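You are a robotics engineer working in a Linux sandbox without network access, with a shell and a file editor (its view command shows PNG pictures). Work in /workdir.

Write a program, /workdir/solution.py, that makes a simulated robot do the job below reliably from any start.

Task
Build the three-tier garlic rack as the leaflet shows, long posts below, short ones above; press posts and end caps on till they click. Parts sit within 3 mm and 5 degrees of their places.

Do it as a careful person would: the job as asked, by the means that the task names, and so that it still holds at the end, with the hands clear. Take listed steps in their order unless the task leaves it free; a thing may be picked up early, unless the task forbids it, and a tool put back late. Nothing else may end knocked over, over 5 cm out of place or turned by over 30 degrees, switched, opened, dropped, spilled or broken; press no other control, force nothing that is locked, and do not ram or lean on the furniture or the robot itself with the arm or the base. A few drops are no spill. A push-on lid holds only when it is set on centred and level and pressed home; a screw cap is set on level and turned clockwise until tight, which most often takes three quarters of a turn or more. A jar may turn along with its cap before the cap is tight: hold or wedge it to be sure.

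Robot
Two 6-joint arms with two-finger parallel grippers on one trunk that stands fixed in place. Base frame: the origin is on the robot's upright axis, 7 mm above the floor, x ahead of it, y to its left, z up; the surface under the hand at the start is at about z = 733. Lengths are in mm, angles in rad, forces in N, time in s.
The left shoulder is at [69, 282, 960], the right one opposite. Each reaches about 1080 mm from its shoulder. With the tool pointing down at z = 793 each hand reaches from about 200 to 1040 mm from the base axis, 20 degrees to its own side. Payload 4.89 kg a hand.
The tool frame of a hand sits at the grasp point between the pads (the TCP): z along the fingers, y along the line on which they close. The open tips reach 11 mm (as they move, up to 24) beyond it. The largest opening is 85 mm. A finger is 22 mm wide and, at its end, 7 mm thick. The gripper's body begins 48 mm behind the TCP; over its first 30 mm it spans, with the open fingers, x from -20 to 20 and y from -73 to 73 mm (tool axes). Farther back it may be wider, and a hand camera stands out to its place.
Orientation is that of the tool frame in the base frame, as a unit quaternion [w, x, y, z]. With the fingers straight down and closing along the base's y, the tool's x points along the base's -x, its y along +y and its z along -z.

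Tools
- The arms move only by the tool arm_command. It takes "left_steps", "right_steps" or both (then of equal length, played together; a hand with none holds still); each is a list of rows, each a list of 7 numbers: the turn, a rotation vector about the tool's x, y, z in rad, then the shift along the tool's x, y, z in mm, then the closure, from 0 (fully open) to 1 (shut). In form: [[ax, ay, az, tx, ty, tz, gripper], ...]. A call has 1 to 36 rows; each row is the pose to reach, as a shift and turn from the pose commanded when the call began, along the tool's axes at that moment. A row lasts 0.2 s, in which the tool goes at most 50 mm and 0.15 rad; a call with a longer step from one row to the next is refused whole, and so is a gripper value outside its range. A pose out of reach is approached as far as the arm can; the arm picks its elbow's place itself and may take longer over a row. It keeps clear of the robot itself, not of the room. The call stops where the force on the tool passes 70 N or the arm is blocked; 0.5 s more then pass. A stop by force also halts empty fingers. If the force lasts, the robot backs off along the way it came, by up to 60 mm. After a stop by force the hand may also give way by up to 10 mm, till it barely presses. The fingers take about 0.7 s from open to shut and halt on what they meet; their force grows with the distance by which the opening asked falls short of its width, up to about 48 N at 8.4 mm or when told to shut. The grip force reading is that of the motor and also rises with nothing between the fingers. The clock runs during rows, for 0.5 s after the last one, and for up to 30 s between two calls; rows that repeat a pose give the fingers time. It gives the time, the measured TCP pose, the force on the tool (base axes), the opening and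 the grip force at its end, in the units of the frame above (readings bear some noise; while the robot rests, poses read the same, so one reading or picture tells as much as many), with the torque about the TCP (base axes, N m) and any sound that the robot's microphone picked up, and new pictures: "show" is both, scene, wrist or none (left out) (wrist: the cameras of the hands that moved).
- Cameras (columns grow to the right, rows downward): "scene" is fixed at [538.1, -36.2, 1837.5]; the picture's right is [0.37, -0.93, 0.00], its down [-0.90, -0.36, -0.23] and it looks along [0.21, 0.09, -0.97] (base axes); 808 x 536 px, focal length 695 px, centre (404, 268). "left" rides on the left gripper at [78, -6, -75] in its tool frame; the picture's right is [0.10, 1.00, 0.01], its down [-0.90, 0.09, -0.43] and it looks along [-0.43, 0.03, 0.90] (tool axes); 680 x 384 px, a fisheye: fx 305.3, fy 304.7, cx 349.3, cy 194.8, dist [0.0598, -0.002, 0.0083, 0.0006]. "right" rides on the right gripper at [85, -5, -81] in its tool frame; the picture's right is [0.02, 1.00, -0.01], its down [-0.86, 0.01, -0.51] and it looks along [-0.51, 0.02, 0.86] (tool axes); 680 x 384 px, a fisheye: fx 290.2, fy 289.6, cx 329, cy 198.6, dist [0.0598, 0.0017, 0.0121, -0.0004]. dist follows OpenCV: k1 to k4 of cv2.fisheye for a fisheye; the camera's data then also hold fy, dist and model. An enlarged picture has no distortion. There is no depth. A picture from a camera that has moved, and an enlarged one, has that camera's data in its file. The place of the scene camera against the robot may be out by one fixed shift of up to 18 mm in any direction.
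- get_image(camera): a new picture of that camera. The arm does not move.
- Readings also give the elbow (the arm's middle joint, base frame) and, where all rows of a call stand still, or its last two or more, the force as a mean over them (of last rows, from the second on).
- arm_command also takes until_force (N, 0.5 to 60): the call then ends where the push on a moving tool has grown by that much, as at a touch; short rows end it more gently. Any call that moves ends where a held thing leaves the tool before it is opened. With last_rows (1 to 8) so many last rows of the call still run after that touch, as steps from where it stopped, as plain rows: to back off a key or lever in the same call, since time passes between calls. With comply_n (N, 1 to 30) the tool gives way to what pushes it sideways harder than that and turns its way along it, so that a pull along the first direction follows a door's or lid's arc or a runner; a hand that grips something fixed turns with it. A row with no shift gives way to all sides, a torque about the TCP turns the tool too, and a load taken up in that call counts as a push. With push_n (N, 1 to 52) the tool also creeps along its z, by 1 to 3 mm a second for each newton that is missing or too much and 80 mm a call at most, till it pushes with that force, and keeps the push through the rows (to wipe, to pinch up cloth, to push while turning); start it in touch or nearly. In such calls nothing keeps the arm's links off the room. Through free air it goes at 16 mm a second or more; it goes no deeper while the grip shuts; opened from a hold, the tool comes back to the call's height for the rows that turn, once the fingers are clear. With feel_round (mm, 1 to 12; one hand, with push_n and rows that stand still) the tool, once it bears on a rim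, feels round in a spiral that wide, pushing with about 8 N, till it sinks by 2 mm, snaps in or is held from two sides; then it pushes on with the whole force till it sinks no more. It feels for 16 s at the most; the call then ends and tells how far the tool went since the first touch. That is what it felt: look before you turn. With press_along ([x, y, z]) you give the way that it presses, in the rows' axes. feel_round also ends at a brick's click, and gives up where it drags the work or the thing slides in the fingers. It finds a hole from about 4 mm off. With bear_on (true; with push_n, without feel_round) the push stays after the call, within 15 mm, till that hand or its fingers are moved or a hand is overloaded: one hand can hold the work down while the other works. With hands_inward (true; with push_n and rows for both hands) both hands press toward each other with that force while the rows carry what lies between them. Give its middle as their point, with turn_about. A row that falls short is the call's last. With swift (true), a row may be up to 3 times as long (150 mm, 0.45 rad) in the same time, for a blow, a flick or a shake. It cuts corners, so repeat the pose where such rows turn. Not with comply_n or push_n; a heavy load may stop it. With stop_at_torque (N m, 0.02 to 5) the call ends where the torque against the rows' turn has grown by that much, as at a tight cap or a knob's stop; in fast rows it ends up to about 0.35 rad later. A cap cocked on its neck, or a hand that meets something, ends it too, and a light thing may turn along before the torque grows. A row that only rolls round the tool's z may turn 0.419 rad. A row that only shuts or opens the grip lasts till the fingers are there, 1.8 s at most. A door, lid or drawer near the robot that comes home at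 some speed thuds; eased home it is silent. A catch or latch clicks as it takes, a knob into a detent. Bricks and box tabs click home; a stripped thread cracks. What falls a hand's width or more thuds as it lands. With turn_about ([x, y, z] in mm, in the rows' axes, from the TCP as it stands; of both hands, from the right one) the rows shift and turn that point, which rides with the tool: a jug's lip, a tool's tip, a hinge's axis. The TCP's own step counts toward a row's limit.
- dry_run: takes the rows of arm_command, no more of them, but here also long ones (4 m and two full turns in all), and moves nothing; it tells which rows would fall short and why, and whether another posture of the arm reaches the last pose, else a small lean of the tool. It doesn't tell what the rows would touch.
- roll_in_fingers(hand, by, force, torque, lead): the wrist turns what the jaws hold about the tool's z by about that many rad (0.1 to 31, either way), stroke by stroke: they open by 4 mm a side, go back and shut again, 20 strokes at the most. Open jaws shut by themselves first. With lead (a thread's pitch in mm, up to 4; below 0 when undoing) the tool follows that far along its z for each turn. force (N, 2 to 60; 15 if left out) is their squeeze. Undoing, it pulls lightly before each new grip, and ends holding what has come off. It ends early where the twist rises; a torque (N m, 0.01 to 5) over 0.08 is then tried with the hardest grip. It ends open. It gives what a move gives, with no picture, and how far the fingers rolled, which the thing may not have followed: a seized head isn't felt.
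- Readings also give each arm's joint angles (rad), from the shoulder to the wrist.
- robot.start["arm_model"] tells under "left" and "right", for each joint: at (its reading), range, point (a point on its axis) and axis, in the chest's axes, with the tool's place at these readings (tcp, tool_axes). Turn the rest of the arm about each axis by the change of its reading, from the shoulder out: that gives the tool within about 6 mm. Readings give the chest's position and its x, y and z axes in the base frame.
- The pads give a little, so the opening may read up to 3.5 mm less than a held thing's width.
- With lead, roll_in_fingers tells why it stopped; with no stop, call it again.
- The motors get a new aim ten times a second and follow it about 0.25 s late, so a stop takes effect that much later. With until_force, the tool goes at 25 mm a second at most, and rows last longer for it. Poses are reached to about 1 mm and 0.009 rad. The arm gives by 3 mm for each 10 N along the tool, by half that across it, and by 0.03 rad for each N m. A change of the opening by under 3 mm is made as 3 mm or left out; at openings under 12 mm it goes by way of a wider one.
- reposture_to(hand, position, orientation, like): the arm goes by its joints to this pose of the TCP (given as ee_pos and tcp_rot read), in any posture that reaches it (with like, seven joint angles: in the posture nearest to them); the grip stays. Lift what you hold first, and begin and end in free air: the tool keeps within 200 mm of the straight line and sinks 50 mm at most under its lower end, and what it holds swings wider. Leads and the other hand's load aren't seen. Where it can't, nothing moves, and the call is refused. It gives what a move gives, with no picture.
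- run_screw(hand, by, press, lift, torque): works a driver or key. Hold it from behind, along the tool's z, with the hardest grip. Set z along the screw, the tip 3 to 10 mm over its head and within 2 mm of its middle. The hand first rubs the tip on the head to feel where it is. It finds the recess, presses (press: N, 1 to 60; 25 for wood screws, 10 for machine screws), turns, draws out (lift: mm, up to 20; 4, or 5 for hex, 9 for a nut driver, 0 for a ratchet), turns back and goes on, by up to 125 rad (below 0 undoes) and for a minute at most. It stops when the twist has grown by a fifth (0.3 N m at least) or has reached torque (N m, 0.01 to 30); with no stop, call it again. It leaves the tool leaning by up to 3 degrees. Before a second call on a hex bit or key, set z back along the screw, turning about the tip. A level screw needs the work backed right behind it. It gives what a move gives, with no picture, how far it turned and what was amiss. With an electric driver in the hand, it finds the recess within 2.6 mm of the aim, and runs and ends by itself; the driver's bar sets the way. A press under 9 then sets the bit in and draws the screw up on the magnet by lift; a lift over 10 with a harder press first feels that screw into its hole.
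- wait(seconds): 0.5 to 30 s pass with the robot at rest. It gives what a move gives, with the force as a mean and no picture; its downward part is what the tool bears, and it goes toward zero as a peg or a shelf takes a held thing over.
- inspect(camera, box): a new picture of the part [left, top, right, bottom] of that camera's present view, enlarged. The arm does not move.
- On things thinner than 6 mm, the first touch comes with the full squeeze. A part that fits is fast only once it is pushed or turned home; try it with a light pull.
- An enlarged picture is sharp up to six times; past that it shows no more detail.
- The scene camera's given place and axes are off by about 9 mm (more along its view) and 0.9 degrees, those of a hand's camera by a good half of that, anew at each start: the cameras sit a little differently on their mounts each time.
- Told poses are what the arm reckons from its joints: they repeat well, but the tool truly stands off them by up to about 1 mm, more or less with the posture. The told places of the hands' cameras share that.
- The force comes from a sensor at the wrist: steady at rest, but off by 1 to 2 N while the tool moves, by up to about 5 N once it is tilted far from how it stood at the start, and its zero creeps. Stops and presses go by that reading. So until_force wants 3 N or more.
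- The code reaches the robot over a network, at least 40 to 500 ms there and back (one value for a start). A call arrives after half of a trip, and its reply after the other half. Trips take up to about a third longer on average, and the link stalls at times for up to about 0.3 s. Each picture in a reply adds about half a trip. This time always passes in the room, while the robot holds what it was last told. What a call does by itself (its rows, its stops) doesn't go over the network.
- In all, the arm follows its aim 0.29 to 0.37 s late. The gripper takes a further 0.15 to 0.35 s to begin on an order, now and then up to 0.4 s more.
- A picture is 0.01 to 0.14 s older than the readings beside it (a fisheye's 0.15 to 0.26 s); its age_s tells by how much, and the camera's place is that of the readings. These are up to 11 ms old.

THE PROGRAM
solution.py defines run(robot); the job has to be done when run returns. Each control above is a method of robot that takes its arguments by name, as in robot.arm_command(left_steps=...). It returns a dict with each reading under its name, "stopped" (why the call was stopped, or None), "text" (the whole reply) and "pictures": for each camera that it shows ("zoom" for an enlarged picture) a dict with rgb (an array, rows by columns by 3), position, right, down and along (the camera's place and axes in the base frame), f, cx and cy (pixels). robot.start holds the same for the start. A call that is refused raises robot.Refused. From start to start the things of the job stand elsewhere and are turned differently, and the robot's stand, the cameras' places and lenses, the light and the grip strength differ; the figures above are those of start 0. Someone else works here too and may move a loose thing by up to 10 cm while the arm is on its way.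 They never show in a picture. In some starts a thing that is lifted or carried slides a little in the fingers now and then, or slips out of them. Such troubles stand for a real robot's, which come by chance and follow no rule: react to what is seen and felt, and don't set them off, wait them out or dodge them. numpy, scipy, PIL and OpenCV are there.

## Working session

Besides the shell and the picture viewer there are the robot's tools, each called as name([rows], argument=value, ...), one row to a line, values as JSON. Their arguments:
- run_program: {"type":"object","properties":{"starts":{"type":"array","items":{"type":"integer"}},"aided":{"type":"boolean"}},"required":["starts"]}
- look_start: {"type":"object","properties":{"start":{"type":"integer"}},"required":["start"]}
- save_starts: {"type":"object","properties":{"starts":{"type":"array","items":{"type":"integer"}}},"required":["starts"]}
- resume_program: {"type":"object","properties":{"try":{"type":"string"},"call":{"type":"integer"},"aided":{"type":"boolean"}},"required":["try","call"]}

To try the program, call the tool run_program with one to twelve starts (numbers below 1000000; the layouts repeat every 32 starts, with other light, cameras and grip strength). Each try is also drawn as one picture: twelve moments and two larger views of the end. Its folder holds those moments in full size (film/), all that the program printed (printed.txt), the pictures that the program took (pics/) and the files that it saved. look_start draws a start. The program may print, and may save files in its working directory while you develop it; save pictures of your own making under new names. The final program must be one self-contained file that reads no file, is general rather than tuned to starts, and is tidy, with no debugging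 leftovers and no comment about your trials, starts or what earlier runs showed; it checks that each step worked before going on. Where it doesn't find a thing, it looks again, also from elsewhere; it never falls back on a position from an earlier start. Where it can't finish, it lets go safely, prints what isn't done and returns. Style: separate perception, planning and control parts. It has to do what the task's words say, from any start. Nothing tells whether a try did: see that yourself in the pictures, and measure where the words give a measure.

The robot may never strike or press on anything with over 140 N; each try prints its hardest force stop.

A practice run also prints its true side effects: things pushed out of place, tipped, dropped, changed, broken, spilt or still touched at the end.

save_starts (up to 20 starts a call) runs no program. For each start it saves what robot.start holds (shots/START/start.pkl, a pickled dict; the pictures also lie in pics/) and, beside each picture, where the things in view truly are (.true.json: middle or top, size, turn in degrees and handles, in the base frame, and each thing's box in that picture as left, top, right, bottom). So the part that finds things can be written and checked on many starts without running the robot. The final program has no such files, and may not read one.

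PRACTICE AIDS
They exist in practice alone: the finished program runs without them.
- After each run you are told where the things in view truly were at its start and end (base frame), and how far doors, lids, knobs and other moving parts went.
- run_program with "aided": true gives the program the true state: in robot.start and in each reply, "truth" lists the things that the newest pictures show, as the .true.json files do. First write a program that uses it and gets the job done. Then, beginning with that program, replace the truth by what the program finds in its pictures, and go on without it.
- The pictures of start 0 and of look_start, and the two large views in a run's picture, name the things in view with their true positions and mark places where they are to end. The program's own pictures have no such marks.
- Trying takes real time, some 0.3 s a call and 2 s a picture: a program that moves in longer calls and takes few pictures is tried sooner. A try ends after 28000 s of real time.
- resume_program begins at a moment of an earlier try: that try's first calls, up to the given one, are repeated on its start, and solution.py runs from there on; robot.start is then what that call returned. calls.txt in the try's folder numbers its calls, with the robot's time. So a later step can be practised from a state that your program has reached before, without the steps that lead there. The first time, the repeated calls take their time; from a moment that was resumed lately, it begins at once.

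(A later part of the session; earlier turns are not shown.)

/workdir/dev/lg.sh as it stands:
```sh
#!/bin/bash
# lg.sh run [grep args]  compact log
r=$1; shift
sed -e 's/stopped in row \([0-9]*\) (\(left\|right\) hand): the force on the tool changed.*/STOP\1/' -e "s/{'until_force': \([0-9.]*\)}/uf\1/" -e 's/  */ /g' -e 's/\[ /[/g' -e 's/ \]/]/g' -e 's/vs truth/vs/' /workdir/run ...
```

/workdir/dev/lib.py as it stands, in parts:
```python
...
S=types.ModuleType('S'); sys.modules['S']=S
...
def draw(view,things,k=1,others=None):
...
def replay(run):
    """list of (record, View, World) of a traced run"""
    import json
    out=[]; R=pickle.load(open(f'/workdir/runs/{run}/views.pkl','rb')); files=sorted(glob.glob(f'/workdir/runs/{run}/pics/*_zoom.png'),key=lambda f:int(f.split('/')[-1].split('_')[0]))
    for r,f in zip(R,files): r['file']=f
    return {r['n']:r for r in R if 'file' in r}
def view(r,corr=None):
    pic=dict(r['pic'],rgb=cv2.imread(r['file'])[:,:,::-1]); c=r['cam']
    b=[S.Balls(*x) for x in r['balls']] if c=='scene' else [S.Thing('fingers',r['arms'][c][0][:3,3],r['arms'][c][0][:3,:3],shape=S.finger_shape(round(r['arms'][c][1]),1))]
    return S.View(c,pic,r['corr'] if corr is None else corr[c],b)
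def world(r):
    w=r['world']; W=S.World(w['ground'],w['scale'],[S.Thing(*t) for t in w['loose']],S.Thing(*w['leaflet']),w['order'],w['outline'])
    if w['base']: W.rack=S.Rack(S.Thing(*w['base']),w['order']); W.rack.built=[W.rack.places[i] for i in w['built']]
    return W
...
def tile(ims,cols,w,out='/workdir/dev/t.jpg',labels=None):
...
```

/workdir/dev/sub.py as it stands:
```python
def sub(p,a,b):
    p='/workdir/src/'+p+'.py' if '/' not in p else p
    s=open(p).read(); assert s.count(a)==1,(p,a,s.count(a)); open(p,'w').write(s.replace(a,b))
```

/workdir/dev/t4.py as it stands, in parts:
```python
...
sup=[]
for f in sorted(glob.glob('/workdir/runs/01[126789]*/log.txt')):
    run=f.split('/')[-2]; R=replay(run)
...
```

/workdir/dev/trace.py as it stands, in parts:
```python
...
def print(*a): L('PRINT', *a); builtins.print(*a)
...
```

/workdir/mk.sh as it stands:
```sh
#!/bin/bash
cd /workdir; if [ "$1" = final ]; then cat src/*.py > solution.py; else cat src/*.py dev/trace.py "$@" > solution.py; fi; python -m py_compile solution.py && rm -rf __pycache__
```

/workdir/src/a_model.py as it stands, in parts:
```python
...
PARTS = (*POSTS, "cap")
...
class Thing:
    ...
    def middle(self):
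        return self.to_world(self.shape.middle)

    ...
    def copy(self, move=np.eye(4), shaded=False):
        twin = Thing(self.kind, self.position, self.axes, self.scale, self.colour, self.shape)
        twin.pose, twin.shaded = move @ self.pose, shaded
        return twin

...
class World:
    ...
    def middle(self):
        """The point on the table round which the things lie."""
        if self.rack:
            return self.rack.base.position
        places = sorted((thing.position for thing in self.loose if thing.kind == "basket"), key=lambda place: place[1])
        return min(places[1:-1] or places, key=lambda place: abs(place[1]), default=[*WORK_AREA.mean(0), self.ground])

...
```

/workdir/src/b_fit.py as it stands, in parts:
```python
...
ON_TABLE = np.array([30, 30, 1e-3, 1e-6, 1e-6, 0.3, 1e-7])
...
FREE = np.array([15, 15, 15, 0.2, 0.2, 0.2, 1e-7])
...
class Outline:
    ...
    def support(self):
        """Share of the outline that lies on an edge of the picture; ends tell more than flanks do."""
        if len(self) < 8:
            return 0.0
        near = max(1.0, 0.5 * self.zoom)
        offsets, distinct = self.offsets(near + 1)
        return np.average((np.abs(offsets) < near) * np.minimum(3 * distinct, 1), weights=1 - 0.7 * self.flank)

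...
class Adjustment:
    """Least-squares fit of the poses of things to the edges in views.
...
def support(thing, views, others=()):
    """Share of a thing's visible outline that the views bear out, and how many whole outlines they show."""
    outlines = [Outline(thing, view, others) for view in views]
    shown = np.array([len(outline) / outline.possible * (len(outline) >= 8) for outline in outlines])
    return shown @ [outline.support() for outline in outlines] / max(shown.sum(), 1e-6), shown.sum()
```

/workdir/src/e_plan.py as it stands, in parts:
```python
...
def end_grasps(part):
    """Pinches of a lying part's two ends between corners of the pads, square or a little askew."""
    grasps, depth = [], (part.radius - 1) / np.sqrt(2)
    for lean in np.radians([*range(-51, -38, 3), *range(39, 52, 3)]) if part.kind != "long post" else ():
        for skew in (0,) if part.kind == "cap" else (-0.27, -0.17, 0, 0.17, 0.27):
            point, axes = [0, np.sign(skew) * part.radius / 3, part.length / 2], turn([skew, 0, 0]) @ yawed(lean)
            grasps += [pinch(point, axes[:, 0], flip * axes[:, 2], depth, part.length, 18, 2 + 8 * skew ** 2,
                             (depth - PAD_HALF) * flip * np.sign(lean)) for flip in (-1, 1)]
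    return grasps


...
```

```bash
cd /workdir && W=170 dev/lg.sh 022_start260 -B9 -A6 "held yellow basket SLID"; cd dev; python - <<'E'
from lib import *
ims=[]
for run,n in (('022_start300',35),('022_start260',51),('021_start332',33)):
    R=replay(run); r=R[n]; v=view(r); w=world(r); tool=r['arms'][r['cam']][0]
    t=min((t for t in w.loose if t.kind=='long post'),key=lambda t:np.linalg.norm(t.middle[:2]-tool[:2,3]))
    ims.append(draw(v,[t],others=[o for o in w.things if o is not t]))
tile(ims,3,560)
E
```

```text
[172 415] nudge [-0. -0. 7.6] [797.9 -73.6 967.3] F [-0.7 0.1 0.7] w 19.9
[174 418] CARRY right yellow basket [884. -350. 772.] -> [865. 2. 976.] seat lean 20/20 camz -0.3 cost 0.1
[176 423] refit yellow basket True d [-1.3 0.5 0.] tilt [-0. -0. 0.] gap 1.5 sup [0.99 0.91] vs [-0.6 -0.9 -0.8] tilt 0
[177 428] cmd r uf6.0 [870.9, -409.1, 782.1] F [1.2, 0.1, 0.3] w 25.6 
[180 437] held yellow basket d [0.1 0.2 0.1] tilt [-4. 4. -0.] sup [0.94 0.28] vs [0. -1. -0.4] tilt 1
[181 437] rack True d [0.1 -0.2 -0.1] rot [-1. 1. -1.] sup [0.98 0.63] vs [0.3 -0.8 -1.] tilt 0
[181 437] aim [875.02 -57.47 1011.77] w 4.0
[183 442] cmd r uf6.0 [875.0, -57.2, 1026.3] F [0.5, 0.0, -2.7] w 4.0 
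[184 443] cmd r uf6.0 [874.9, -57.9, 1018.2] F [0.9, 0.1, -2.0] w 4.0 STOP5
[186 448] held yellow basket SLID d [0.5 -0.2 -6.1] tilt [-6. 3. -0.] sup [0.96 0.29] vs [0.5 -0.8 -0.7] tilt 1
[187 448] rack True d [-0. -0.1 -0.1] rot [-0. 0. 0.] sup [0.99 0.67] vs [0.3 -0.9 -1.] tilt 0
[187 448] aim [874.96 -57.37 1017.43] w 4.0
[189 453] cmd r uf6.0 [875.3, -57.4, 1032.0] F [0.5, 0.0, -2.7] w 4.0 
[190 454] cmd r uf6.0 [874.8, -57.0, 1017.9] F [0.7, -0.3, -1.0] w 4.0 STOP6
[193 458] refit yellow basket True d [-0.3 0.5 0.4] tilt [2. 1. -0.] gap 1.2 sup [1. 0.73] vs [-0. -0.3 -0.2] tilt 0
[193 458] CARRY right cap [789. -119. 757.] -> [958. -40. 1018.] seat lean 30/30 camz -0.5 cost 0.7
```

View /workdir/dev/t.jpg

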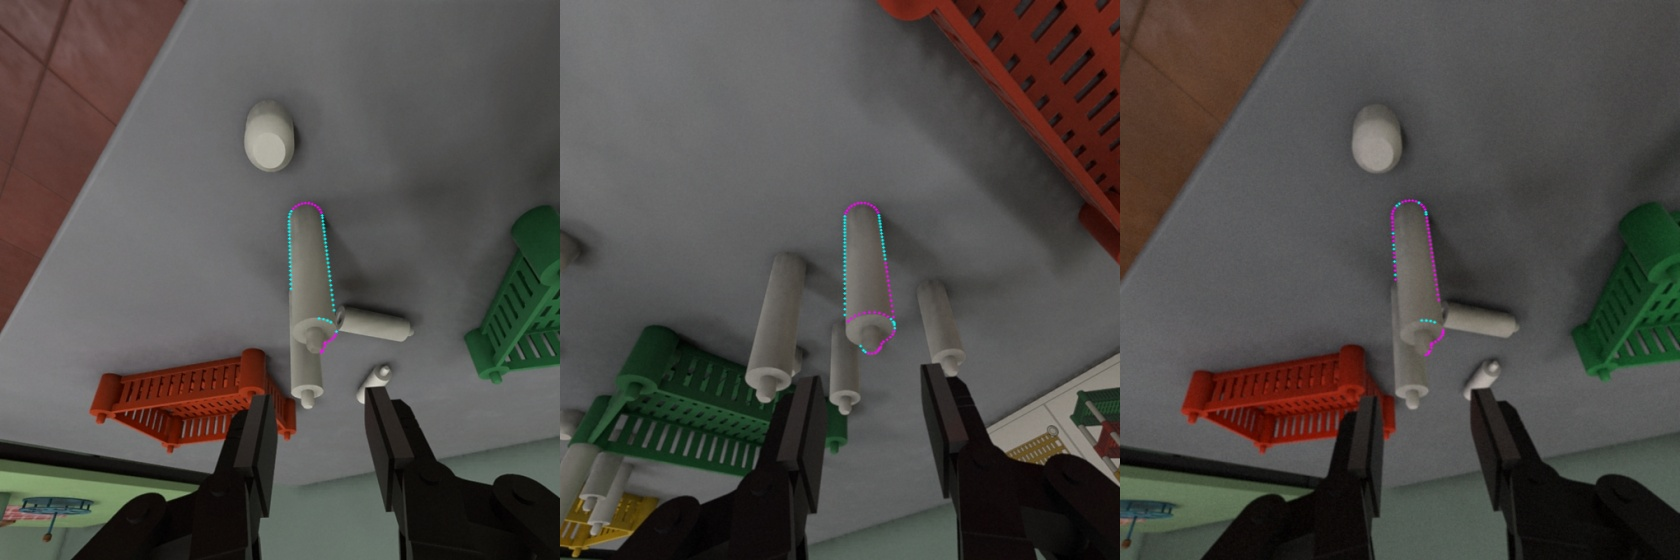

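```bash
cd /workdir/dev && cat > tshade.py <<'E'
from lib import *
import re,os
for d in sorted(glob.glob('/workdir/runs/01[78]_*')+glob.glob('/workdir/runs/02*')):
    run=os.path.basename(d)
    if not os.path.exists(d+'/log.txt'): continue
    R=None
    for l in open(d+'/log.txt'):
        m=re.match(r'\[(\d+) \d+\]\s+refit (long post|short post|cap) (True|False).*sup \[\s*([\d.]+)',l)
        if not m or float(m[4])>.72: continue
        R=R or replay(run); r=R.get(int(m[1]))
        if not r or r['cam']=='scene': continue
        tool,width=r['arms'][r['cam']][:2]; w=world(r)
        c=[t for t in w.loose if t.kind==m[2] and np.linalg.norm(t.middle[:2]-tool[:2,3])<40]
        if not c or width>80: continue
        t=c[0]; v=view(r); others=[o for o in w.things if o is not t]; out=[]
        for sh in (False,True):
            for s in (2,9):
                g=t.copy(shaded=sh); S.Adjustment([g],[v],S.ON_TABLE,others).run(s); out.append('%s %.2f'%((g.position-t.position)[:2].round(1),S.support(g,[v],others)[0]))
        print(run,m[1],m[2],m[3],' | '.join(out),l[l.index('vs'):].strip())
E
python tshade.py
```

```text
021_start332 33 long post True [0.2 0.7] 0.57 | [0.2 0.7] 0.57 | [0.3 0.6] 0.76 | [0.4 0.6] 0.78 vs truth [ 0.1 -0.4 -1.4] tilt 0
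022_start260 51 long post True [ 1.1 -0.3] 0.63 | [ 1.1 -0.3] 0.63 | [ 1.1 -0.4] 0.74 | [ 1.1 -0.4] 0.74 vs truth [ 0.4 -0.8 -1.2] tilt 0
022_start300 35 long post True [-0.3  0.4] 0.49 | [-0.3  0.4] 0.49 | [-0.4  0.4] 0.86 | [-0.4  0.4] 0.86 vs truth [-0.9  0.5 -0.3] tilt 0
```

```bash
cd /workdir/dev && python - <<'E'
from sub import sub
sub('d_world','''    for search_mm in (2, 9):
        seen = thing.copy()
        Adjustment([seen], views, ON_TABLE if on_table else FREE, others).run(search_mm)
        borne, shown = support(seen, views, others)
        if borne > best_support and shown > 0.25:
''','''    for search_mm, shaded in ((2, False), (9, False), (2, True)):
        seen = thing.copy(shaded=shaded and thing.kind in PARTS)
        Adjustment([seen], views, ON_TABLE if on_table else FREE, others).run(search_mm)
        borne, shown = support(seen, views, others)
        if borne > best_support + 0.25 * shaded and shown > 0.25:
''')
E
cd .. && ./mk.sh && python -c "import solution"
```

```text
(no output)
```

run_program(starts=[273,274,275,276,278,279,280,281,282,284,285,287], aided=true)

```text
start 273: the program ran to its end; ended at 547 s after 241 calls; force stops 0; side effects: none; picture: runs/023_start273/film.png
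truly, at the start (base frame, mm): green basket middle [922.0, -91.0, 770.0], turned 1.0 degrees; red basket middle [851.0, -433.0, 770.0], turned -175.0 degrees; yellow basket middle [881.0, 187.0, 770.0], turned 169.0 degrees; long post middle [722.0, 99.0, 792.0], turned 25.0 degrees; long post middle [785.0, -214.0, 792.0], turned -41.0 degrees; long post middle [745.0, -182.0, 792.0], turned 23.0 degrees; long post middle [951.0, 68.0, 792.0], turned -36.0 degrees; short post middle [791.0, 21.0, 779.0], turned -24.0 degrees; short post middle [744.0, -269.0, 779.0], turned 37.0 degrees; short post middle [766.0, -71.0, 779.0], turned 0.0 degrees; short post middle [867.0, -293.0, 753.0], turned -45.0 degrees; end cap middle [765.0, 69.0, 754.0], turned 175.0 degrees; end cap middle [756.0, -140.0, 754.0], turned 15.0 degrees; end cap middle [700.0, -164.0, 754.0], turned 140.0 degrees; end cap middle [688.0, -241.0, 754.0], turned 110.0 degrees
truly, at the end (base frame, mm): green basket middle [901.0, -150.0, 770.0], turned -90.0 degrees; red basket middle [902.0, -150.0, 899.0], turned -90.0 degrees; yellow basket middle [902.0, -150.0, 1002.0], turned 90.0 degrees; long post middle [962.0, -67.0, 834.0], turned 10.0 degrees; long post middle [841.0, -233.0, 834.0], turned -41.0 degrees; long post middle [962.0, -233.0, 834.0], turned 38.0 degrees; long post middle [841.0, -67.0, 834.0], turned -36.0 degrees; short post middle [841.0, -233.0, 950.0], turned -39.0 degrees; short post middle [841.0, -67.0, 950.0], turned 52.0 degrees; short post middle [963.0, -233.0, 950.0], turned -14.0 degrees; short post middle [963.0, -67.0, 950.0], turned 105.0 degrees; end cap middle [963.0, -68.0, 1029.0], turned 174.0 degrees; end cap middle [963.0, -233.0, 1029.0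], turned 15.0 degrees; end cap middle [842.0, -67.0, 1029.0], turned 138.0 degrees; end cap middle [841.0, -233.0, 1029.0], turned 154.0 degrees
The rack is built.

start 274: the program ran to its end; ended at 565 s after 224 calls; force stops 0; side effects: none; picture: runs/023_start274/film.png
truly, at the start (base frame, mm): green basket middle [798.0, -74.0, 762.0], turned -87.0 degrees; yellow basket middle [854.0, -464.0, 762.0], turned 141.0 degrees; red basket middle [760.0, 241.0, 762.0], turned 95.0 degrees; long post middle [691.0, 99.0, 783.0], turned 0.0 degrees; long post middle [681.0, -305.0, 783.0], turned -31.0 degrees; long post middle [953.0, -66.0, 783.0], turned 11.0 degrees; long post middle [700.0, -182.0, 783.0], turned 38.0 degrees; short post middle [633.0, -3.0, 771.0], turned 17.0 degrees; short post middle [783.0, 102.0, 771.0], turned -29.0 degrees; short post middle [686.0, -256.0, 747.0], turned -45.0 degrees; short post middle [807.0, -265.0, 747.0], turned 95.0 degrees; end cap middle [618.0, -77.0, 748.0], turned -21.0 degrees; end cap middle [678.0, 5.0, 748.0], turned 33.0 degrees; end cap middle [666.0, -126.0, 748.0], turned -2.0 degrees; end cap middle [625.0, -175.0, 748.0], turned -38.0 degrees
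truly, at the end (base frame, mm): green basket middle [802.0, -72.0, 762.0], turned -89.0 degrees; yellow basket middle [803.0, -72.0, 881.0], turned -89.0 degrees; red basket middle [803.0, -72.0, 977.0], turned 91.0 degrees; long post middle [744.0, 3.0, 822.0], turned -14.0 degrees; long post middle [748.0, -150.0, 822.0], turned -16.0 degrees; long post middle [856.0, 6.0, 822.0], turned 14.0 degrees; long post middle [860.0, -148.0, 822.0], turned 25.0 degrees; short post middle [860.0, -147.0, 929.0], turned 2.0 degrees; short post middle [745.0, 3.0, 929.0], turned -42.0 degrees; short post middle [857.0, 6.0, 929.0], turned 107.0 degrees; short post middle [748.0, -150.0, 929.0], turned 131.0 degrees; end cap middle [745.0, 3.0, 1001.0], turned -40.0 degrees; end cap middle [857.0, 6.0, 1001.0], turned 34.0 degrees; end cap middle [861.0, -147.0, 1001.0], turned 14.0 degrees; end cap middle [749.0, -150.0, 1001.0], turned -7.0 degrees
The rack is built.

start 275: the program ran to its end; ended at 648 s after 288 calls; force stops 0; side effects: none; picture: runs/023_start275/film.png
truly, at the start (base frame, mm): green basket middle [947.0, -205.0, 764.0], turned 179.0 degrees; red basket middle [857.0, 134.0, 764.0], turned -34.0 degrees; yellow basket middle [792.0, -631.0, 764.0], turned 40.0 degrees; long post middle [819.0, -118.0, 785.0], turned -33.0 degrees; long post middle [727.0, -32.0, 785.0], turned 7.0 degrees; long post middle [788.0, -352.0, 785.0], turned -9.0 degrees; long post middle [792.0, -396.0, 785.0], turned -11.0 degrees; short post middle [849.0, -379.0, 773.0], turned 0.0 degrees; short post middle [699.0, -314.0, 773.0], turned 14.0 degrees; short post middle [812.0, 40.0, 773.0], turned -33.0 degrees; short post middle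 [801.0, -23.0, 773.0], turned 2.0 degrees; end cap middle [760.0, -152.0, 748.0], turned -44.0 degrees; end cap middle [723.0, -134.0, 748.0], turned -112.0 degrees; end cap middle [766.0, -82.0, 748.0], turned -163.0 degrees; end cap middle [768.0, -274.0, 748.0], turned 3.0 degrees
truly, at the end (base frame, mm): green basket middle [902.0, -200.0, 764.0], turned -127.0 degrees; red basket middle [903.0, -200.0, 891.0], turned -128.0 degrees; yellow basket middle [904.0, -200.0, 993.0], turned 52.0 degrees; long post middle [1000.0, -172.0, 828.0], turned -40.0 degrees; long post middle [905.0, -99.0, 828.0], turned -1.0 degrees; long post middle [900.0, -302.0, 828.0], turned 44.0 degrees; long post middle [805.0, -229.0, 828.0], turned -5.0 degrees; short post middle [805.0, -229.0, 942.0], turned -8.0 degrees; short post middle [905.0, -98.0, 942.0], turned 21.0 degrees; short post middle [900.0, -302.0, 942.0], turned -71.0 degrees; short post middle [1000.0, -172.0, 942.0], turned -20.0 degrees; end cap middle [806.0, -229.0, 1020.0], turned -65.0 degrees; end cap middle [901.0, -302.0, 1020.0], turned -101.0 degrees; end cap middle [906.0, -98.0, 1020.0], turned -47.0 degrees; end cap middle [1001.0, -172.0, 1020.0], turned 8.0 degrees
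Looking again: the rack isn't where it was.
The rack is built.

start 276: the program ran to its end; ended at 532 s after 236 calls; force stops 0; side effects: none; picture: runs/023_start276/film.png
truly, at the start (base frame, mm): green basket middle [956.0, 85.0, 772.0], turned 174.0 degrees; yellow basket middle [924.0, -232.0, 772.0], turned 140.0 degrees; red basket middle [789.0, 400.0, 772.0], turned -65.0 degrees; long post middle [805.0, 212.0, 792.0], turned 19.0 degrees; long post middle [759.0, -2.0, 792.0], turned 36.0 degrees; long post middle [791.0, 71.0, 792.0], turned 3.0 degrees; long post middle [948.0, 311.0, 792.0], turned 22.0 degrees; short post middle [706.0, 154.0, 780.0], turned 8.0 degrees; short post middle [806.0, -94.0, 780.0], turned -8.0 degrees; short post middle [796.0, -45.0, 780.0], turned 14.0 degrees; short post middle [801.0, 273.0, 780.0], turned 36.0 degrees; end cap middle [716.0, 243.0, 757.0], turned -171.0 degrees; end cap middle [781.0, 105.0, 757.0], turned 99.0 degrees; end cap middle [829.0, 126.0, 757.0], turned -23.0 degrees; end cap middle [735.0, -70.0, 757.0], turned 13.0 degrees
truly, at the end (base frame, mm): green basket middle [902.0, 51.0, 772.0], turned 60.0 degrees; yellow basket middle [903.0, 51.0, 892.0], turned -120.0 degrees; red basket middle [902.0, 51.0, 989.0], turned -120.0 degrees; long post middle [815.0, 12.0, 832.0], turned 5.0 degrees; long post middle [913.0, -44.0, 832.0], turned 36.0 degrees; long post middle [892.0, 147.0, 832.0], turned 3.0 degrees; long post middle [990.0, 90.0, 832.0], turned 9.0 degrees; short post middle [991.0, 90.0, 940.0], turned 9.0 degrees; short post middle [814.0, 13.0, 940.0], turned -9.0 degrees; short post middle [913.0, -44.0, 940.0], turned -77.0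 degrees; short post middle [893.0, 147.0, 940.0], turned 51.0 degrees; end cap middle [990.0, 89.0, 1014.0], turned 143.0 degrees; end cap middle [892.0, 146.0, 1014.0], turned 143.0 degrees; end cap middle [913.0, -45.0, 1014.0], turned -38.0 degrees; end cap middle [814.0, 12.0, 1014.0], turned 13.0 degrees
The rack is built.

start 278: the program ran to its end; ended at 497 s after 226 calls; force stops 0; side effects: none; picture: runs/023_start278/film.png
truly, at the start (base frame, mm): green basket middle [897.0, -18.0, 769.0], turned 126.0 degrees; red basket middle [760.0, 332.0, 769.0], turned -56.0 degrees; yellow basket middle [964.0, -441.0, 769.0], turned 50.0 degrees; long post middle [666.0, 139.0, 789.0], turned 20.0 degrees; long post middle [716.0, 92.0, 789.0], turned 8.0 degrees; long post middle [744.0, 143.0, 789.0], turned -22.0 degrees; long post middle [762.0, -190.0, 789.0], turned 0.0 degrees; short post middle [703.0, -211.0, 777.0], turned 38.0 degrees; short post middle [866.0, 101.0, 777.0], turned 12.0 degrees; short post middle [827.0, -221.0, 777.0], turned 5.0 degrees; short post middle [917.0, -172.0, 777.0], turned -28.0 degrees; end cap middle [819.0, 160.0, 754.0], turned -144.0 degrees; end cap middle [710.0, 1.0, 754.0], turned 173.0 degrees; end cap middle [762.0, -64.0, 754.0], turned -86.0 degrees; end cap middle [665.0, -67.0, 754.0], turned 6.0 degrees; leaflet middle [1044.0, 365.0, 880.0], turned -78.0 degrees
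truly, at the end (base frame, mm): green basket middle [899.0, -19.0, 769.0], turned 126.0 degrees; red basket middle [900.0, -19.0, 891.0], turned -54.0 degrees; yellow basket middle [900.0, -19.0, 988.0], turned 126.0 degrees; long post middle [806.0, 11.0, 830.0], turned 20.0 degrees; long post middle [899.0, 79.0, 830.0], turned 13.0 degrees; long post middle [899.0, -116.0, 830.0], turned -46.0 degrees; long post middle [992.0, -48.0, 830.0], turned 6.0 degrees; short post middle [900.0, -116.0, 940.0], turned 43.0 degrees; short post middle [899.0, 78.0, 940.0], turned 49.0 degrees; short post middle [807.0, 10.0, 940.0], turned 27.0 degrees; short post middle [992.0, -48.0, 940.0], turned -67.0 degrees; end cap middle [993.0, -48.0, 1014.0], turned -167.0 degrees; end cap middle [807.0, 10.0, 1014.0], turned -165.0 degrees; end cap middle [900.0, -116.0, 1014.0], turned -125.0 degrees; end cap middle [900.0, 78.0, 1014.0], turned 43.0 degrees
The rack is built.

start 279: the program ran to its end; ended at 523 s after 236 calls; force stops 0; side effects: none; picture: runs/023_start279/film.png
truly, at the start (base frame, mm): green basket middle [901.0, -85.0, 765.0], turned -46.0 degrees; red basket middle [853.0, -404.0, 765.0], turned 141.0 degrees; yellow basket middle [909.0, 263.0, 765.0], turned 19.0 degrees; long post middle [988.0, 79.0, 788.0], turned -9.0 degrees; long post middle [723.0, -296.0, 788.0], turned 15.0 degrees; long post middle [817.0, 106.0, 788.0], turned 3.0 degrees; long post middle [797.0, -210.0, 788.0], turned 35.0 degrees; short post middle [924.0, 93.0, 775.0], turned -7.0 degrees; short post middle [1021.0, -271.0, 775.0], turned -22.0 degrees; short post middle [861.0, -207.0, 775.0], turned -9.0 degrees; short post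 middle [781.0, 49.0, 775.0], turned 23.0 degrees; end cap middle [744.0, 17.0, 749.0], turned 4.0 degrees; end cap middle [738.0, -27.0, 749.0], turned -123.0 degrees; end cap middle [757.0, -77.0, 749.0], turned -5.0 degrees; end cap middle [733.0, -219.0, 749.0], turned -10.0 degrees
truly, at the end (base frame, mm): green basket middle [902.0, -84.0, 765.0], turned -47.0 degrees; red basket middle [903.0, -84.0, 898.0], turned 133.0 degrees; yellow basket middle [903.0, -84.0, 1004.0], turned -46.0 degrees; long post middle [889.0, 21.0, 832.0], turned -11.0 degrees; long post middle [915.0, -189.0, 832.0], turned 15.0 degrees; long post middle [1006.0, -103.0, 832.0], turned -14.0 degrees; long post middle [798.0, -65.0, 832.0], turned 48.0 degrees; short post middle [799.0, -65.0, 951.0], turned 5.0 degrees; short post middle [1007.0, -103.0, 951.0], turned -9.0 degrees; short post middle [889.0, 21.0, 951.0], turned -70.0 degrees; short post middle [916.0, -189.0, 951.0], turned 7.0 degrees; end cap middle [917.0, -189.0, 1032.0], turned -44.0 degrees; end cap middle [890.0, 21.0, 1032.0], turned -155.0 degrees; end cap middle [1007.0, -103.0, 1032.0], turned -37.0 degrees; end cap middle [799.0, -65.0, 1032.0], turned -10.0 degrees
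The rack is built.

start 280: the program ran to its end; ended at 564 s after 230 calls; force stops 0; side effects: none; picture: runs/023_start280/film.png
truly, at the start (base frame, mm): green basket middle [892.0, 43.0, 761.0], turned 162.0 degrees; yellow basket middle [810.0, -236.0, 761.0], turned 17.0 degrees; red basket middle [746.0, 373.0, 761.0], turned 35.0 degrees; long post middle [694.0, 206.0, 784.0], turned 9.0 degrees; long post middle [812.0, -77.0, 784.0], turned 33.0 degrees; long post middle [794.0, -117.0, 784.0], turned -8.0 degrees; long post middle [752.0, 191.0, 784.0], turned 10.0 degrees; short post middle [706.0, -46.0, 744.0], turned -64.0 degrees; short post middle [837.0, 209.0, 771.0], turned -15.0 degrees; short post middle [625.0, 225.0, 771.0], turned 19.0 degrees; short post middle [693.0, -127.0, 771.0], turned 21.0 degrees; end cap middle [719.0, 64.0, 746.0], turned -29.0 degrees; end cap middle [665.0, 104.0, 746.0], turned -13.0 degrees; end cap middle [670.0, 49.0, 746.0], turned -170.0 degrees; end cap middle [632.0, -29.0, 746.0], turned 160.0 degrees
truly, at the end (base frame, mm): green basket middle [894.0, 42.0, 761.0], turned 162.0 degrees; yellow basket middle [894.0, 41.0, 892.0], turned -18.0 degrees; red basket middle [894.0, 41.0, 997.0], turned -18.0 degrees; long post middle [993.0, 74.0, 827.0], turned -9.0 degrees; long post middle [794.0, 9.0, 827.0], turned 44.0 degrees; long post middle [954.0, -43.0, 827.0], turned -26.0 degrees; long post middle [833.0, 127.0, 827.0], turned 7.0 degrees; short post middle [993.0, 74.0, 945.0], turned 41.0 degrees; short post middle [794.0, 9.0, 945.0], turned -62.0 degrees; short post middle [955.0, -44.0, 945.0], turned -14.0 degrees; short post middle [833.0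, 126.0, 945.0], turned 33.0 degrees; end cap middle [955.0, -43.0, 1025.0], turned -31.0 degrees; end cap middle [994.0, 74.0, 1025.0], turned -46.0 degrees; end cap middle [795.0, 9.0, 1025.0], turned -174.0 degrees; end cap middle [833.0, 126.0, 1025.0], turned 126.0 degrees
The rack is built.

start 281: the program ran to its end; ended at 527 s after 236 calls; force stops 0; side effects: none; picture: runs/023_start281/film.png
truly, at the start (base frame, mm): green basket middle [851.0, -116.0, 776.0], turned 37.0 degrees; red basket middle [843.0, 289.0, 776.0], turned -25.0 degrees; yellow basket middle [773.0, -494.0, 776.0], turned -164.0 degrees; long post middle [681.0, 61.0, 799.0], turned 38.0 degrees; long post middle [653.0, -24.0, 799.0], turned -13.0 degrees; long post middle [914.0, -282.0, 799.0], turned 11.0 degrees; long post middle [779.0, -319.0, 799.0], turned -18.0 degrees; short post middle [650.0, -252.0, 786.0], turned 2.0 degrees; short post middle [845.0, 52.0, 786.0], turned 2.0 degrees; short post middle [917.0, 84.0, 786.0], turned -15.0 degrees; short post middle [740.0, -314.0, 786.0], turned -23.0 degrees; end cap middle [802.0, 62.0, 760.0], turned 16.0 degrees; end cap middle [690.0, -73.0, 760.0], turned 2.0 degrees; end cap middle [645.0, -115.0, 760.0], turned -25.0 degrees; end cap middle [676.0, -191.0, 760.0], turned -57.0 degrees
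truly, at the end (base frame, mm): green basket middle [851.0, -116.0, 776.0], turned 38.0 degrees; red basket middle [852.0, -116.0, 911.0], turned 38.0 degrees; yellow basket middle [852.0, -115.0, 1018.0], turned -142.0 degrees; long post middle [881.0, -13.0, 844.0], turned 30.0 degrees; long post middle [822.0, -219.0, 844.0], turned -34.0 degrees; long post middle [959.0, -113.0, 844.0], turned 19.0 degrees; long post middle [744.0, -119.0, 844.0], turned -11.0 degrees; short post middle [822.0, -219.0, 964.0], turned 10.0 degrees; short post middle [744.0, -119.0, 964.0], turned -4.0 degrees; short post middle [881.0, -13.0, 964.0], turned -22.0 degrees; short post middle [959.0, -113.0, 964.0], turned -16.0 degrees; end cap middle [959.0, -112.0, 1046.0], turned -21.0 degrees; end cap middle [823.0, -218.0, 1046.0], turned 71.0 degrees; end cap middle [882.0, -12.0, 1046.0], turned -16.0 degrees; end cap middle [745.0, -119.0, 1046.0], turned -79.0 degrees
The rack is built.

start 282: the program ran to its end; ended at 534 s after 228 calls; force stops 0; side effects: none; picture: runs/023_start282/film.png
truly, at the start (base frame, mm): green basket middle [888.0, 107.0, 777.0], turned 19.0 degrees; red basket middle [817.0, -356.0, 777.0], turned 44.0 degrees; yellow basket middle [687.0, 480.0, 777.0], turned 65.0 degrees; long post middle [746.0, 337.0, 800.0], turned 0.0 degrees; long post middle [722.0, -55.0, 800.0], turned -35.0 degrees; long post middle [732.0, 240.0, 800.0], turned -20.0 degrees; long post middle [791.0, 235.0, 800.0], turned -10.0 degrees; short post middle [734.0, -183.0, 759.0], turned 176.0 degrees; short post middle [721.0, 188.0, 786.0], turned -38.0 degrees; short post middle [838.0, -115.0, 786.0], turned 24.0 degrees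; short post middle [879.0, -77.0, 759.0], turned -100.0 degrees; end cap middle [676.0, 206.0, 760.0], turned -4.0 degrees; end cap middle [762.0, 69.0, 760.0], turned -49.0 degrees; end cap middle [662.0, 96.0, 760.0], turned 48.0 degrees; end cap middle [663.0, -90.0, 760.0], turned 159.0 degrees; leaflet middle [994.0, 484.0, 888.0], turned -68.0 degrees
truly, at the end (base frame, mm): green basket middle [888.0, 108.0, 777.0], turned 20.0 degrees; red basket middle [889.0, 108.0, 912.0], turned 20.0 degrees; yellow basket middle [889.0, 108.0, 1021.0], turned 20.0 degrees; long post middle [784.0, 138.0, 844.0], turned -10.0 degrees; long post middle [992.0, 77.0, 844.0], turned -15.0 degrees; long post middle [827.0, 18.0, 844.0], turned -45.0 degrees; long post middle [949.0, 197.0, 844.0], turned -20.0 degrees; short post middle [828.0, 18.0, 967.0], turned 109.0 degrees; short post middle [785.0, 139.0, 967.0], turned -64.0 degrees; short post middle [949.0, 198.0, 967.0], turned 44.0 degrees; short post middle [992.0, 77.0, 967.0], turned 125.0 degrees; end cap middle [786.0, 138.0, 1049.0], turned -29.0 degrees; end cap middle [993.0, 77.0, 1049.0], turned -90.0 degrees; end cap middle [950.0, 197.0, 1049.0], turned 54.0 degrees; end cap middle [829.0, 18.0, 1049.0], turned 148.0 degrees
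The rack is built.

start 284: the program ran to its end; ended at 589 s after 245 calls; force stops 0; side effects: none; picture: runs/023_start284/film.png
truly, at the start (base frame, mm): green basket middle [851.0, -7.0, 760.0], turned 76.0 degrees; red basket middle [837.0, 374.0, 760.0], turned 132.0 degrees; yellow basket middle [894.0, -395.0, 760.0], turned -99.0 degrees; long post middle [944.0, -192.0, 782.0], turned 34.0 degrees; long post middle [771.0, 184.0, 782.0], turned 9.0 degrees; long post middle [782.0, -172.0, 782.0], turned -11.0 degrees; long post middle [808.0, 203.0, 782.0], turned -1.0 degrees; short post middle [660.0, -196.0, 743.0], turned -106.0 degrees; short post middle [977.0, 168.0, 769.0], turned -24.0 degrees; short post middle [815.0, -146.0, 769.0], turned -24.0 degrees; short post middle [680.0, 112.0, 769.0], turned 11.0 degrees; end cap middle [744.0, 76.0, 744.0], turned -9.0 degrees; end cap middle [690.0, 71.0, 744.0], turned 96.0 degrees; end cap middle [688.0, -12.0, 744.0], turned -1.0 degrees; end cap middle [746.0, -152.0, 744.0], turned 90.0 degrees
truly, at the end (base frame, mm): green basket middle [852.0, -7.0, 760.0], turned 76.0 degrees; red basket middle [853.0, -7.0, 893.0], turned 76.0 degrees; yellow basket middle [853.0, -7.0, 1000.0], turned -104.0 degrees; long post middle [892.0, -106.0, 827.0], turned 49.0 degrees; long post middle [934.0, 61.0, 827.0], turned -20.0 degrees; long post middle [770.0, -75.0, 827.0], turned -10.0 degrees; long post middle [812.0, 92.0, 827.0], turned -15.0 degrees; short post middle [935.0, 61.0, 947.0], turned 105.0 degrees; short post middle [770.0, -75.0, 947.0], turned -54.0 degrees; short post middle [892.0, -106.0, 947.0], turned -54.0 degrees; short post middle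 [813.0, 92.0, 947.0], turned 42.0 degrees; end cap middle [936.0, 61.0, 1028.0], turned -39.0 degrees; end cap middle [893.0, -106.0, 1028.0], turned 81.0 degrees; end cap middle [814.0, 92.0, 1028.0], turned -29.0 degrees; end cap middle [771.0, -75.0, 1028.0], turned 105.0 degrees
The rack is built.

start 285: the program ran to its end; ended at 537 s after 226 calls; force stops 0; side effects: none; picture: runs/023_start285/film.png
truly, at the start (base frame, mm): green basket middle [901.0, -49.0, 761.0], turned 5.0 degrees; yellow basket middle [782.0, 391.0, 761.0], turned 65.0 degrees; red basket middle [917.0, -322.0, 761.0], turned -36.0 degrees; long post middle [846.0, 177.0, 783.0], turned -44.0 degrees; long post middle [859.0, -153.0, 783.0], turned -7.0 degrees; long post middle [734.0, -239.0, 783.0], turned -39.0 degrees; long post middle [767.0, 135.0, 783.0], turned 2.0 degrees; short post middle [752.0, 79.0, 770.0], turned -45.0 degrees; short post middle [728.0, 127.0, 770.0], turned -4.0 degrees; short post middle [671.0, -164.0, 770.0], turned 45.0 degrees; short post middle [745.0, -193.0, 770.0], turned 28.0 degrees; end cap middle [686.0, 46.0, 746.0], turned -152.0 degrees; end cap middle [765.0, 17.0, 746.0], turned -20.0 degrees; end cap middle [684.0, -55.0, 746.0], turned 174.0 degrees; end cap middle [687.0, -225.0, 746.0], turned 114.0 degrees
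truly, at the end (base frame, mm): green basket middle [876.0, -25.0, 761.0], turned 90.0 degrees; yellow basket middle [877.0, -24.0, 890.0], turned -90.0 degrees; red basket middle [878.0, -24.0, 993.0], turned 90.0 degrees; long post middle [815.0, 58.0, 826.0], turned -45.0 degrees; long post middle [816.0, -108.0, 826.0], turned -7.0 degrees; long post middle [937.0, 59.0, 826.0], turned 7.0 degrees; long post middle [937.0, -107.0, 826.0], turned -14.0 degrees; short post middle [937.0, 59.0, 942.0], turned -14.0 degrees; short post middle [938.0, -107.0, 942.0], turned -19.0 degrees; short post middle [816.0, 59.0, 942.0], turned 60.0 degrees; short post middle [817.0, -107.0, 942.0], turned 28.0 degrees; end cap middle [939.0, -107.0, 1020.0], turned -151.0 degrees; end cap middle [938.0, 59.0, 1020.0], turned -34.0 degrees; end cap middle [817.0, 59.0, 1020.0], turned 159.0 degrees; end cap middle [817.0, -107.0, 1020.0], turned 159.0 degrees
The rack is built.

start 287: the program ran to its end; ended at 488 s after 215 calls; force stops 0; side effects: none; picture: runs/023_start287/film.png
truly, at the start (base frame, mm): green basket middle [971.0, -50.0, 769.0], turned -10.0 degrees; red basket middle [869.0, -372.0, 769.0], turned -13.0 degrees; yellow basket middle [813.0, 373.0, 769.0], turned 117.0 degrees; long post middle [742.0, -305.0, 791.0], turned -2.0 degrees; long post middle [883.0, 181.0, 791.0], turned -25.0 degrees; long post middle [732.0, -208.0, 791.0], turned -7.0 degrees; long post middle [786.0, -99.0, 791.0], turned -4.0 degrees; short post middle [882.0, -231.0, 778.0], turned -38.0 degrees; short post middle [738.0, 88.0, 778.0], turned -47.0 degrees; short post middle [837.0, 82.0, 778.0], turned -37.0 degrees; short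 post middle [826.0, 150.0, 778.0], turned 7.0 degrees; end cap middle [706.0, 218.0, 753.0], turned -14.0 degrees; end cap middle [687.0, -132.0, 753.0], turned -3.0 degrees; end cap middle [732.0, -55.0, 753.0], turned 27.0 degrees; end cap middle [658.0, -288.0, 753.0], turned -129.0 degrees
truly, at the end (base frame, mm): green basket middle [876.0, -49.0, 769.0], turned -59.0 degrees; red basket middle [876.0, -48.0, 899.0], turned -59.0 degrees; yellow basket middle [876.0, -48.0, 1003.0], turned 121.0 degrees; long post middle [780.0, -8.0, 834.0], turned 13.0 degrees; long post middle [886.0, 54.0, 834.0], turned -40.0 degrees; long post middle [865.0, -152.0, 834.0], turned 9.0 degrees; long post middle [971.0, -90.0, 834.0], turned -3.0 degrees; short post middle [971.0, -89.0, 951.0], turned -28.0 degrees; short post middle [865.0, -152.0, 951.0], turned -61.0 degrees; short post middle [886.0, 55.0, 951.0], turned 38.0 degrees; short post middle [780.0, -7.0, 951.0], turned 7.0 degrees; end cap middle [781.0, -7.0, 1031.0], turned -28.0 degrees; end cap middle [886.0, 55.0, 1031.0], turned 27.0 degrees; end cap middle [972.0, -89.0, 1031.0], turned 42.0 degrees; end cap middle [866.0, -152.0, 1031.0], turned -143.0 degrees
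The rack is built.
```

```bash
cd /workdir && python dev/sum.py 023; W=170 dev/lg.sh 023_start275 -B6 -A6 "PRINT Looking" | head -60; cat mk.sh; wc -l src/*.py; awk 'length>120' src/*.py
```

```text
== 023_start273
  tips 0 maxF 38 lat 2.3 minF -1
== 023_start274
[108 283] CARRY right short post [805. -263. 749.] -> [745. -150. 897.] seat lean 20/70 camz -0.9 cost 0.9
  [114 306] held short post SLID d [1.9 1.7 -0.1] tilt [-38. -24. -1.] sup [0.78 0.73] vs [-1.4 -0. -0.4] tilt 2
  tips 0 maxF 29 lat 6.0 minF -1
== 023_start275
[202 435] CARRY right cap [766. -83. 748.] -> [889. -99. 1009.] seat lean 20/20 camz -0.3 cost 0.2
  [209 452] rack False d [0. 0. 0.] rot [0. 0. 0.] sup [0.02 0.45] vs [-3.6 7.9 0.2] tilt 0
  [209 452] PRINT Looking again: the rack isn't where it was.
  [227 507] refit cap False d [0. 0. 0.] tilt [0. 0. 0.] gap 0.0 sup [0.12 3.35] vs [-100.1 66.4 -0.2] tilt 0
  [227 507] refit cap False d [0. 0. 0.] tilt [0. 0. 0.] gap 0.0 sup [0.14 1.53] vs [-192.5 -69.3 -0.2] tilt 0
  [227 507] refit cap False d [0. 0. 0.] tilt [0. 0. 0.] gap 0.0 sup [0.06 2.04] vs [-93.2 -136.9 -0.2] tilt 0
  tips 2 maxF 46 lat 3.5 minF 0
== 023_start276
  tips 0 maxF 37 lat 2.5 minF 0
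== 023_start278
  tips 0 maxF 27 lat 2.6 minF -1
== 023_start279
[166 375] CARRY right cap [757. -77. 748.] -> [1006. -103. 1020.] seat lean 40/40 camz -0.6 cost 0.9
  RETRY x2
  tips 0 maxF 36 lat 5.4 minF 0
== 023_start280
  tips 0 maxF 29 lat 4.6 minF -1
== 023_start281
  tips 0 maxF 50 lat 4.1 minF 0
== 023_start282
  tips 0 maxF 39 lat 3.6 minF -0
== 023_start284
  tips 0 maxF 40 lat 5.2 minF -0
== 023_start285
  tips 0 maxF 29 lat 3.0 minF 0
== 023_start287
  tips 0 maxF 26 lat 3.4 minF -1
[200 432] nudge [-2.3 0.3 32.4] [992.5 -158.5 1056.] F [-0.7 0.6 3.5] w 0.0
[202 435] CARRY right cap [766. -83. 748.] -> [889. -99. 1009.] seat lean 20/20 camz -0.3 cost 0.2
[204 440] refit cap True d [0.3 -1. 0.] tilt [0. 0. 0.] gap 1.1 sup [0.85 1.] vs [0.4 -1.7 -0.] tilt 0
[205 446] cmd r uf6.0 [761.2, -85.9, 767.2] F [-0.2, 0.5, 0.9] w 38.0 
[208 452] held cap d [-0.4 -0.1 0.4] tilt [1. 0. -0.] sup [0.97 0.69] vs [-0.3 -0.8 0.1] tilt 0
[209 452] rack False d [0. 0. 0.] rot [0. 0. 0.] sup [0.02 0.45] vs [-3.6 7.9 0.2] tilt 0
[209 452] PRINT Looking again: the rack isn't where it was.
[210 456] cmd r {} [760.8, -84.4, 797.1] F [-0.5, 0.3, 0.7] w 0.0 stopped in row 15 (right hand): the held thing left the tool; the commanded pose is now the measured one
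[210 456] ARRIVE the cap slipped out of the fingers from [884.3 -101.5 1070.1] goal [761.15 -84.09 796.92] [0.33 0.09 -0.94] at [760.8 -84.4 797.1] slack 227 roll 0.01 15
[210 456] TEXT "time_s: 456.2\nleft_ee_pos: [480.5, 520.3, 1080.4]\nleft_tcp_rot: [-0.001, 0.002, 1.0, 0.0]\nleft_force: [-0.6, 0.2, -0.5]\nleft_mean force: [-0.64, 0.34,
[227 507] rack True d [2.9 -9.1 0.2] rot [-1. -2. -78.] sup [0.77 3.43] vs [-0.6 -1.3 0.4] tilt 0
[227 507] refit cap False d [0. 0. 0.] tilt [0. 0. 0.] gap 0.0 sup [0.12 3.35] vs [-100.1 66.4 -0.2] tilt 0
[227 507] refit cap False d [0. 0. 0.] tilt [0. 0. 0.] gap 0.0 sup [0.14 1.53] vs [-192.5 -69.3 -0.2] tilt 0
#!/bin/bash
cd /workdir; if [ "$1" = final ]; then cat src/*.py > solution.py; else cat src/*.py dev/trace.py "$@" > solution.py; fi; python -m py_compile solution.py && rm -rf __pycache__
   413 src/a_model.py
   289 src/b_fit.py
   235 src/c_find.py
   179 src/d_world.py
   562 src/e_plan.py
   169 src/f_control.py
   283 src/g_job.py
  2130 total
```

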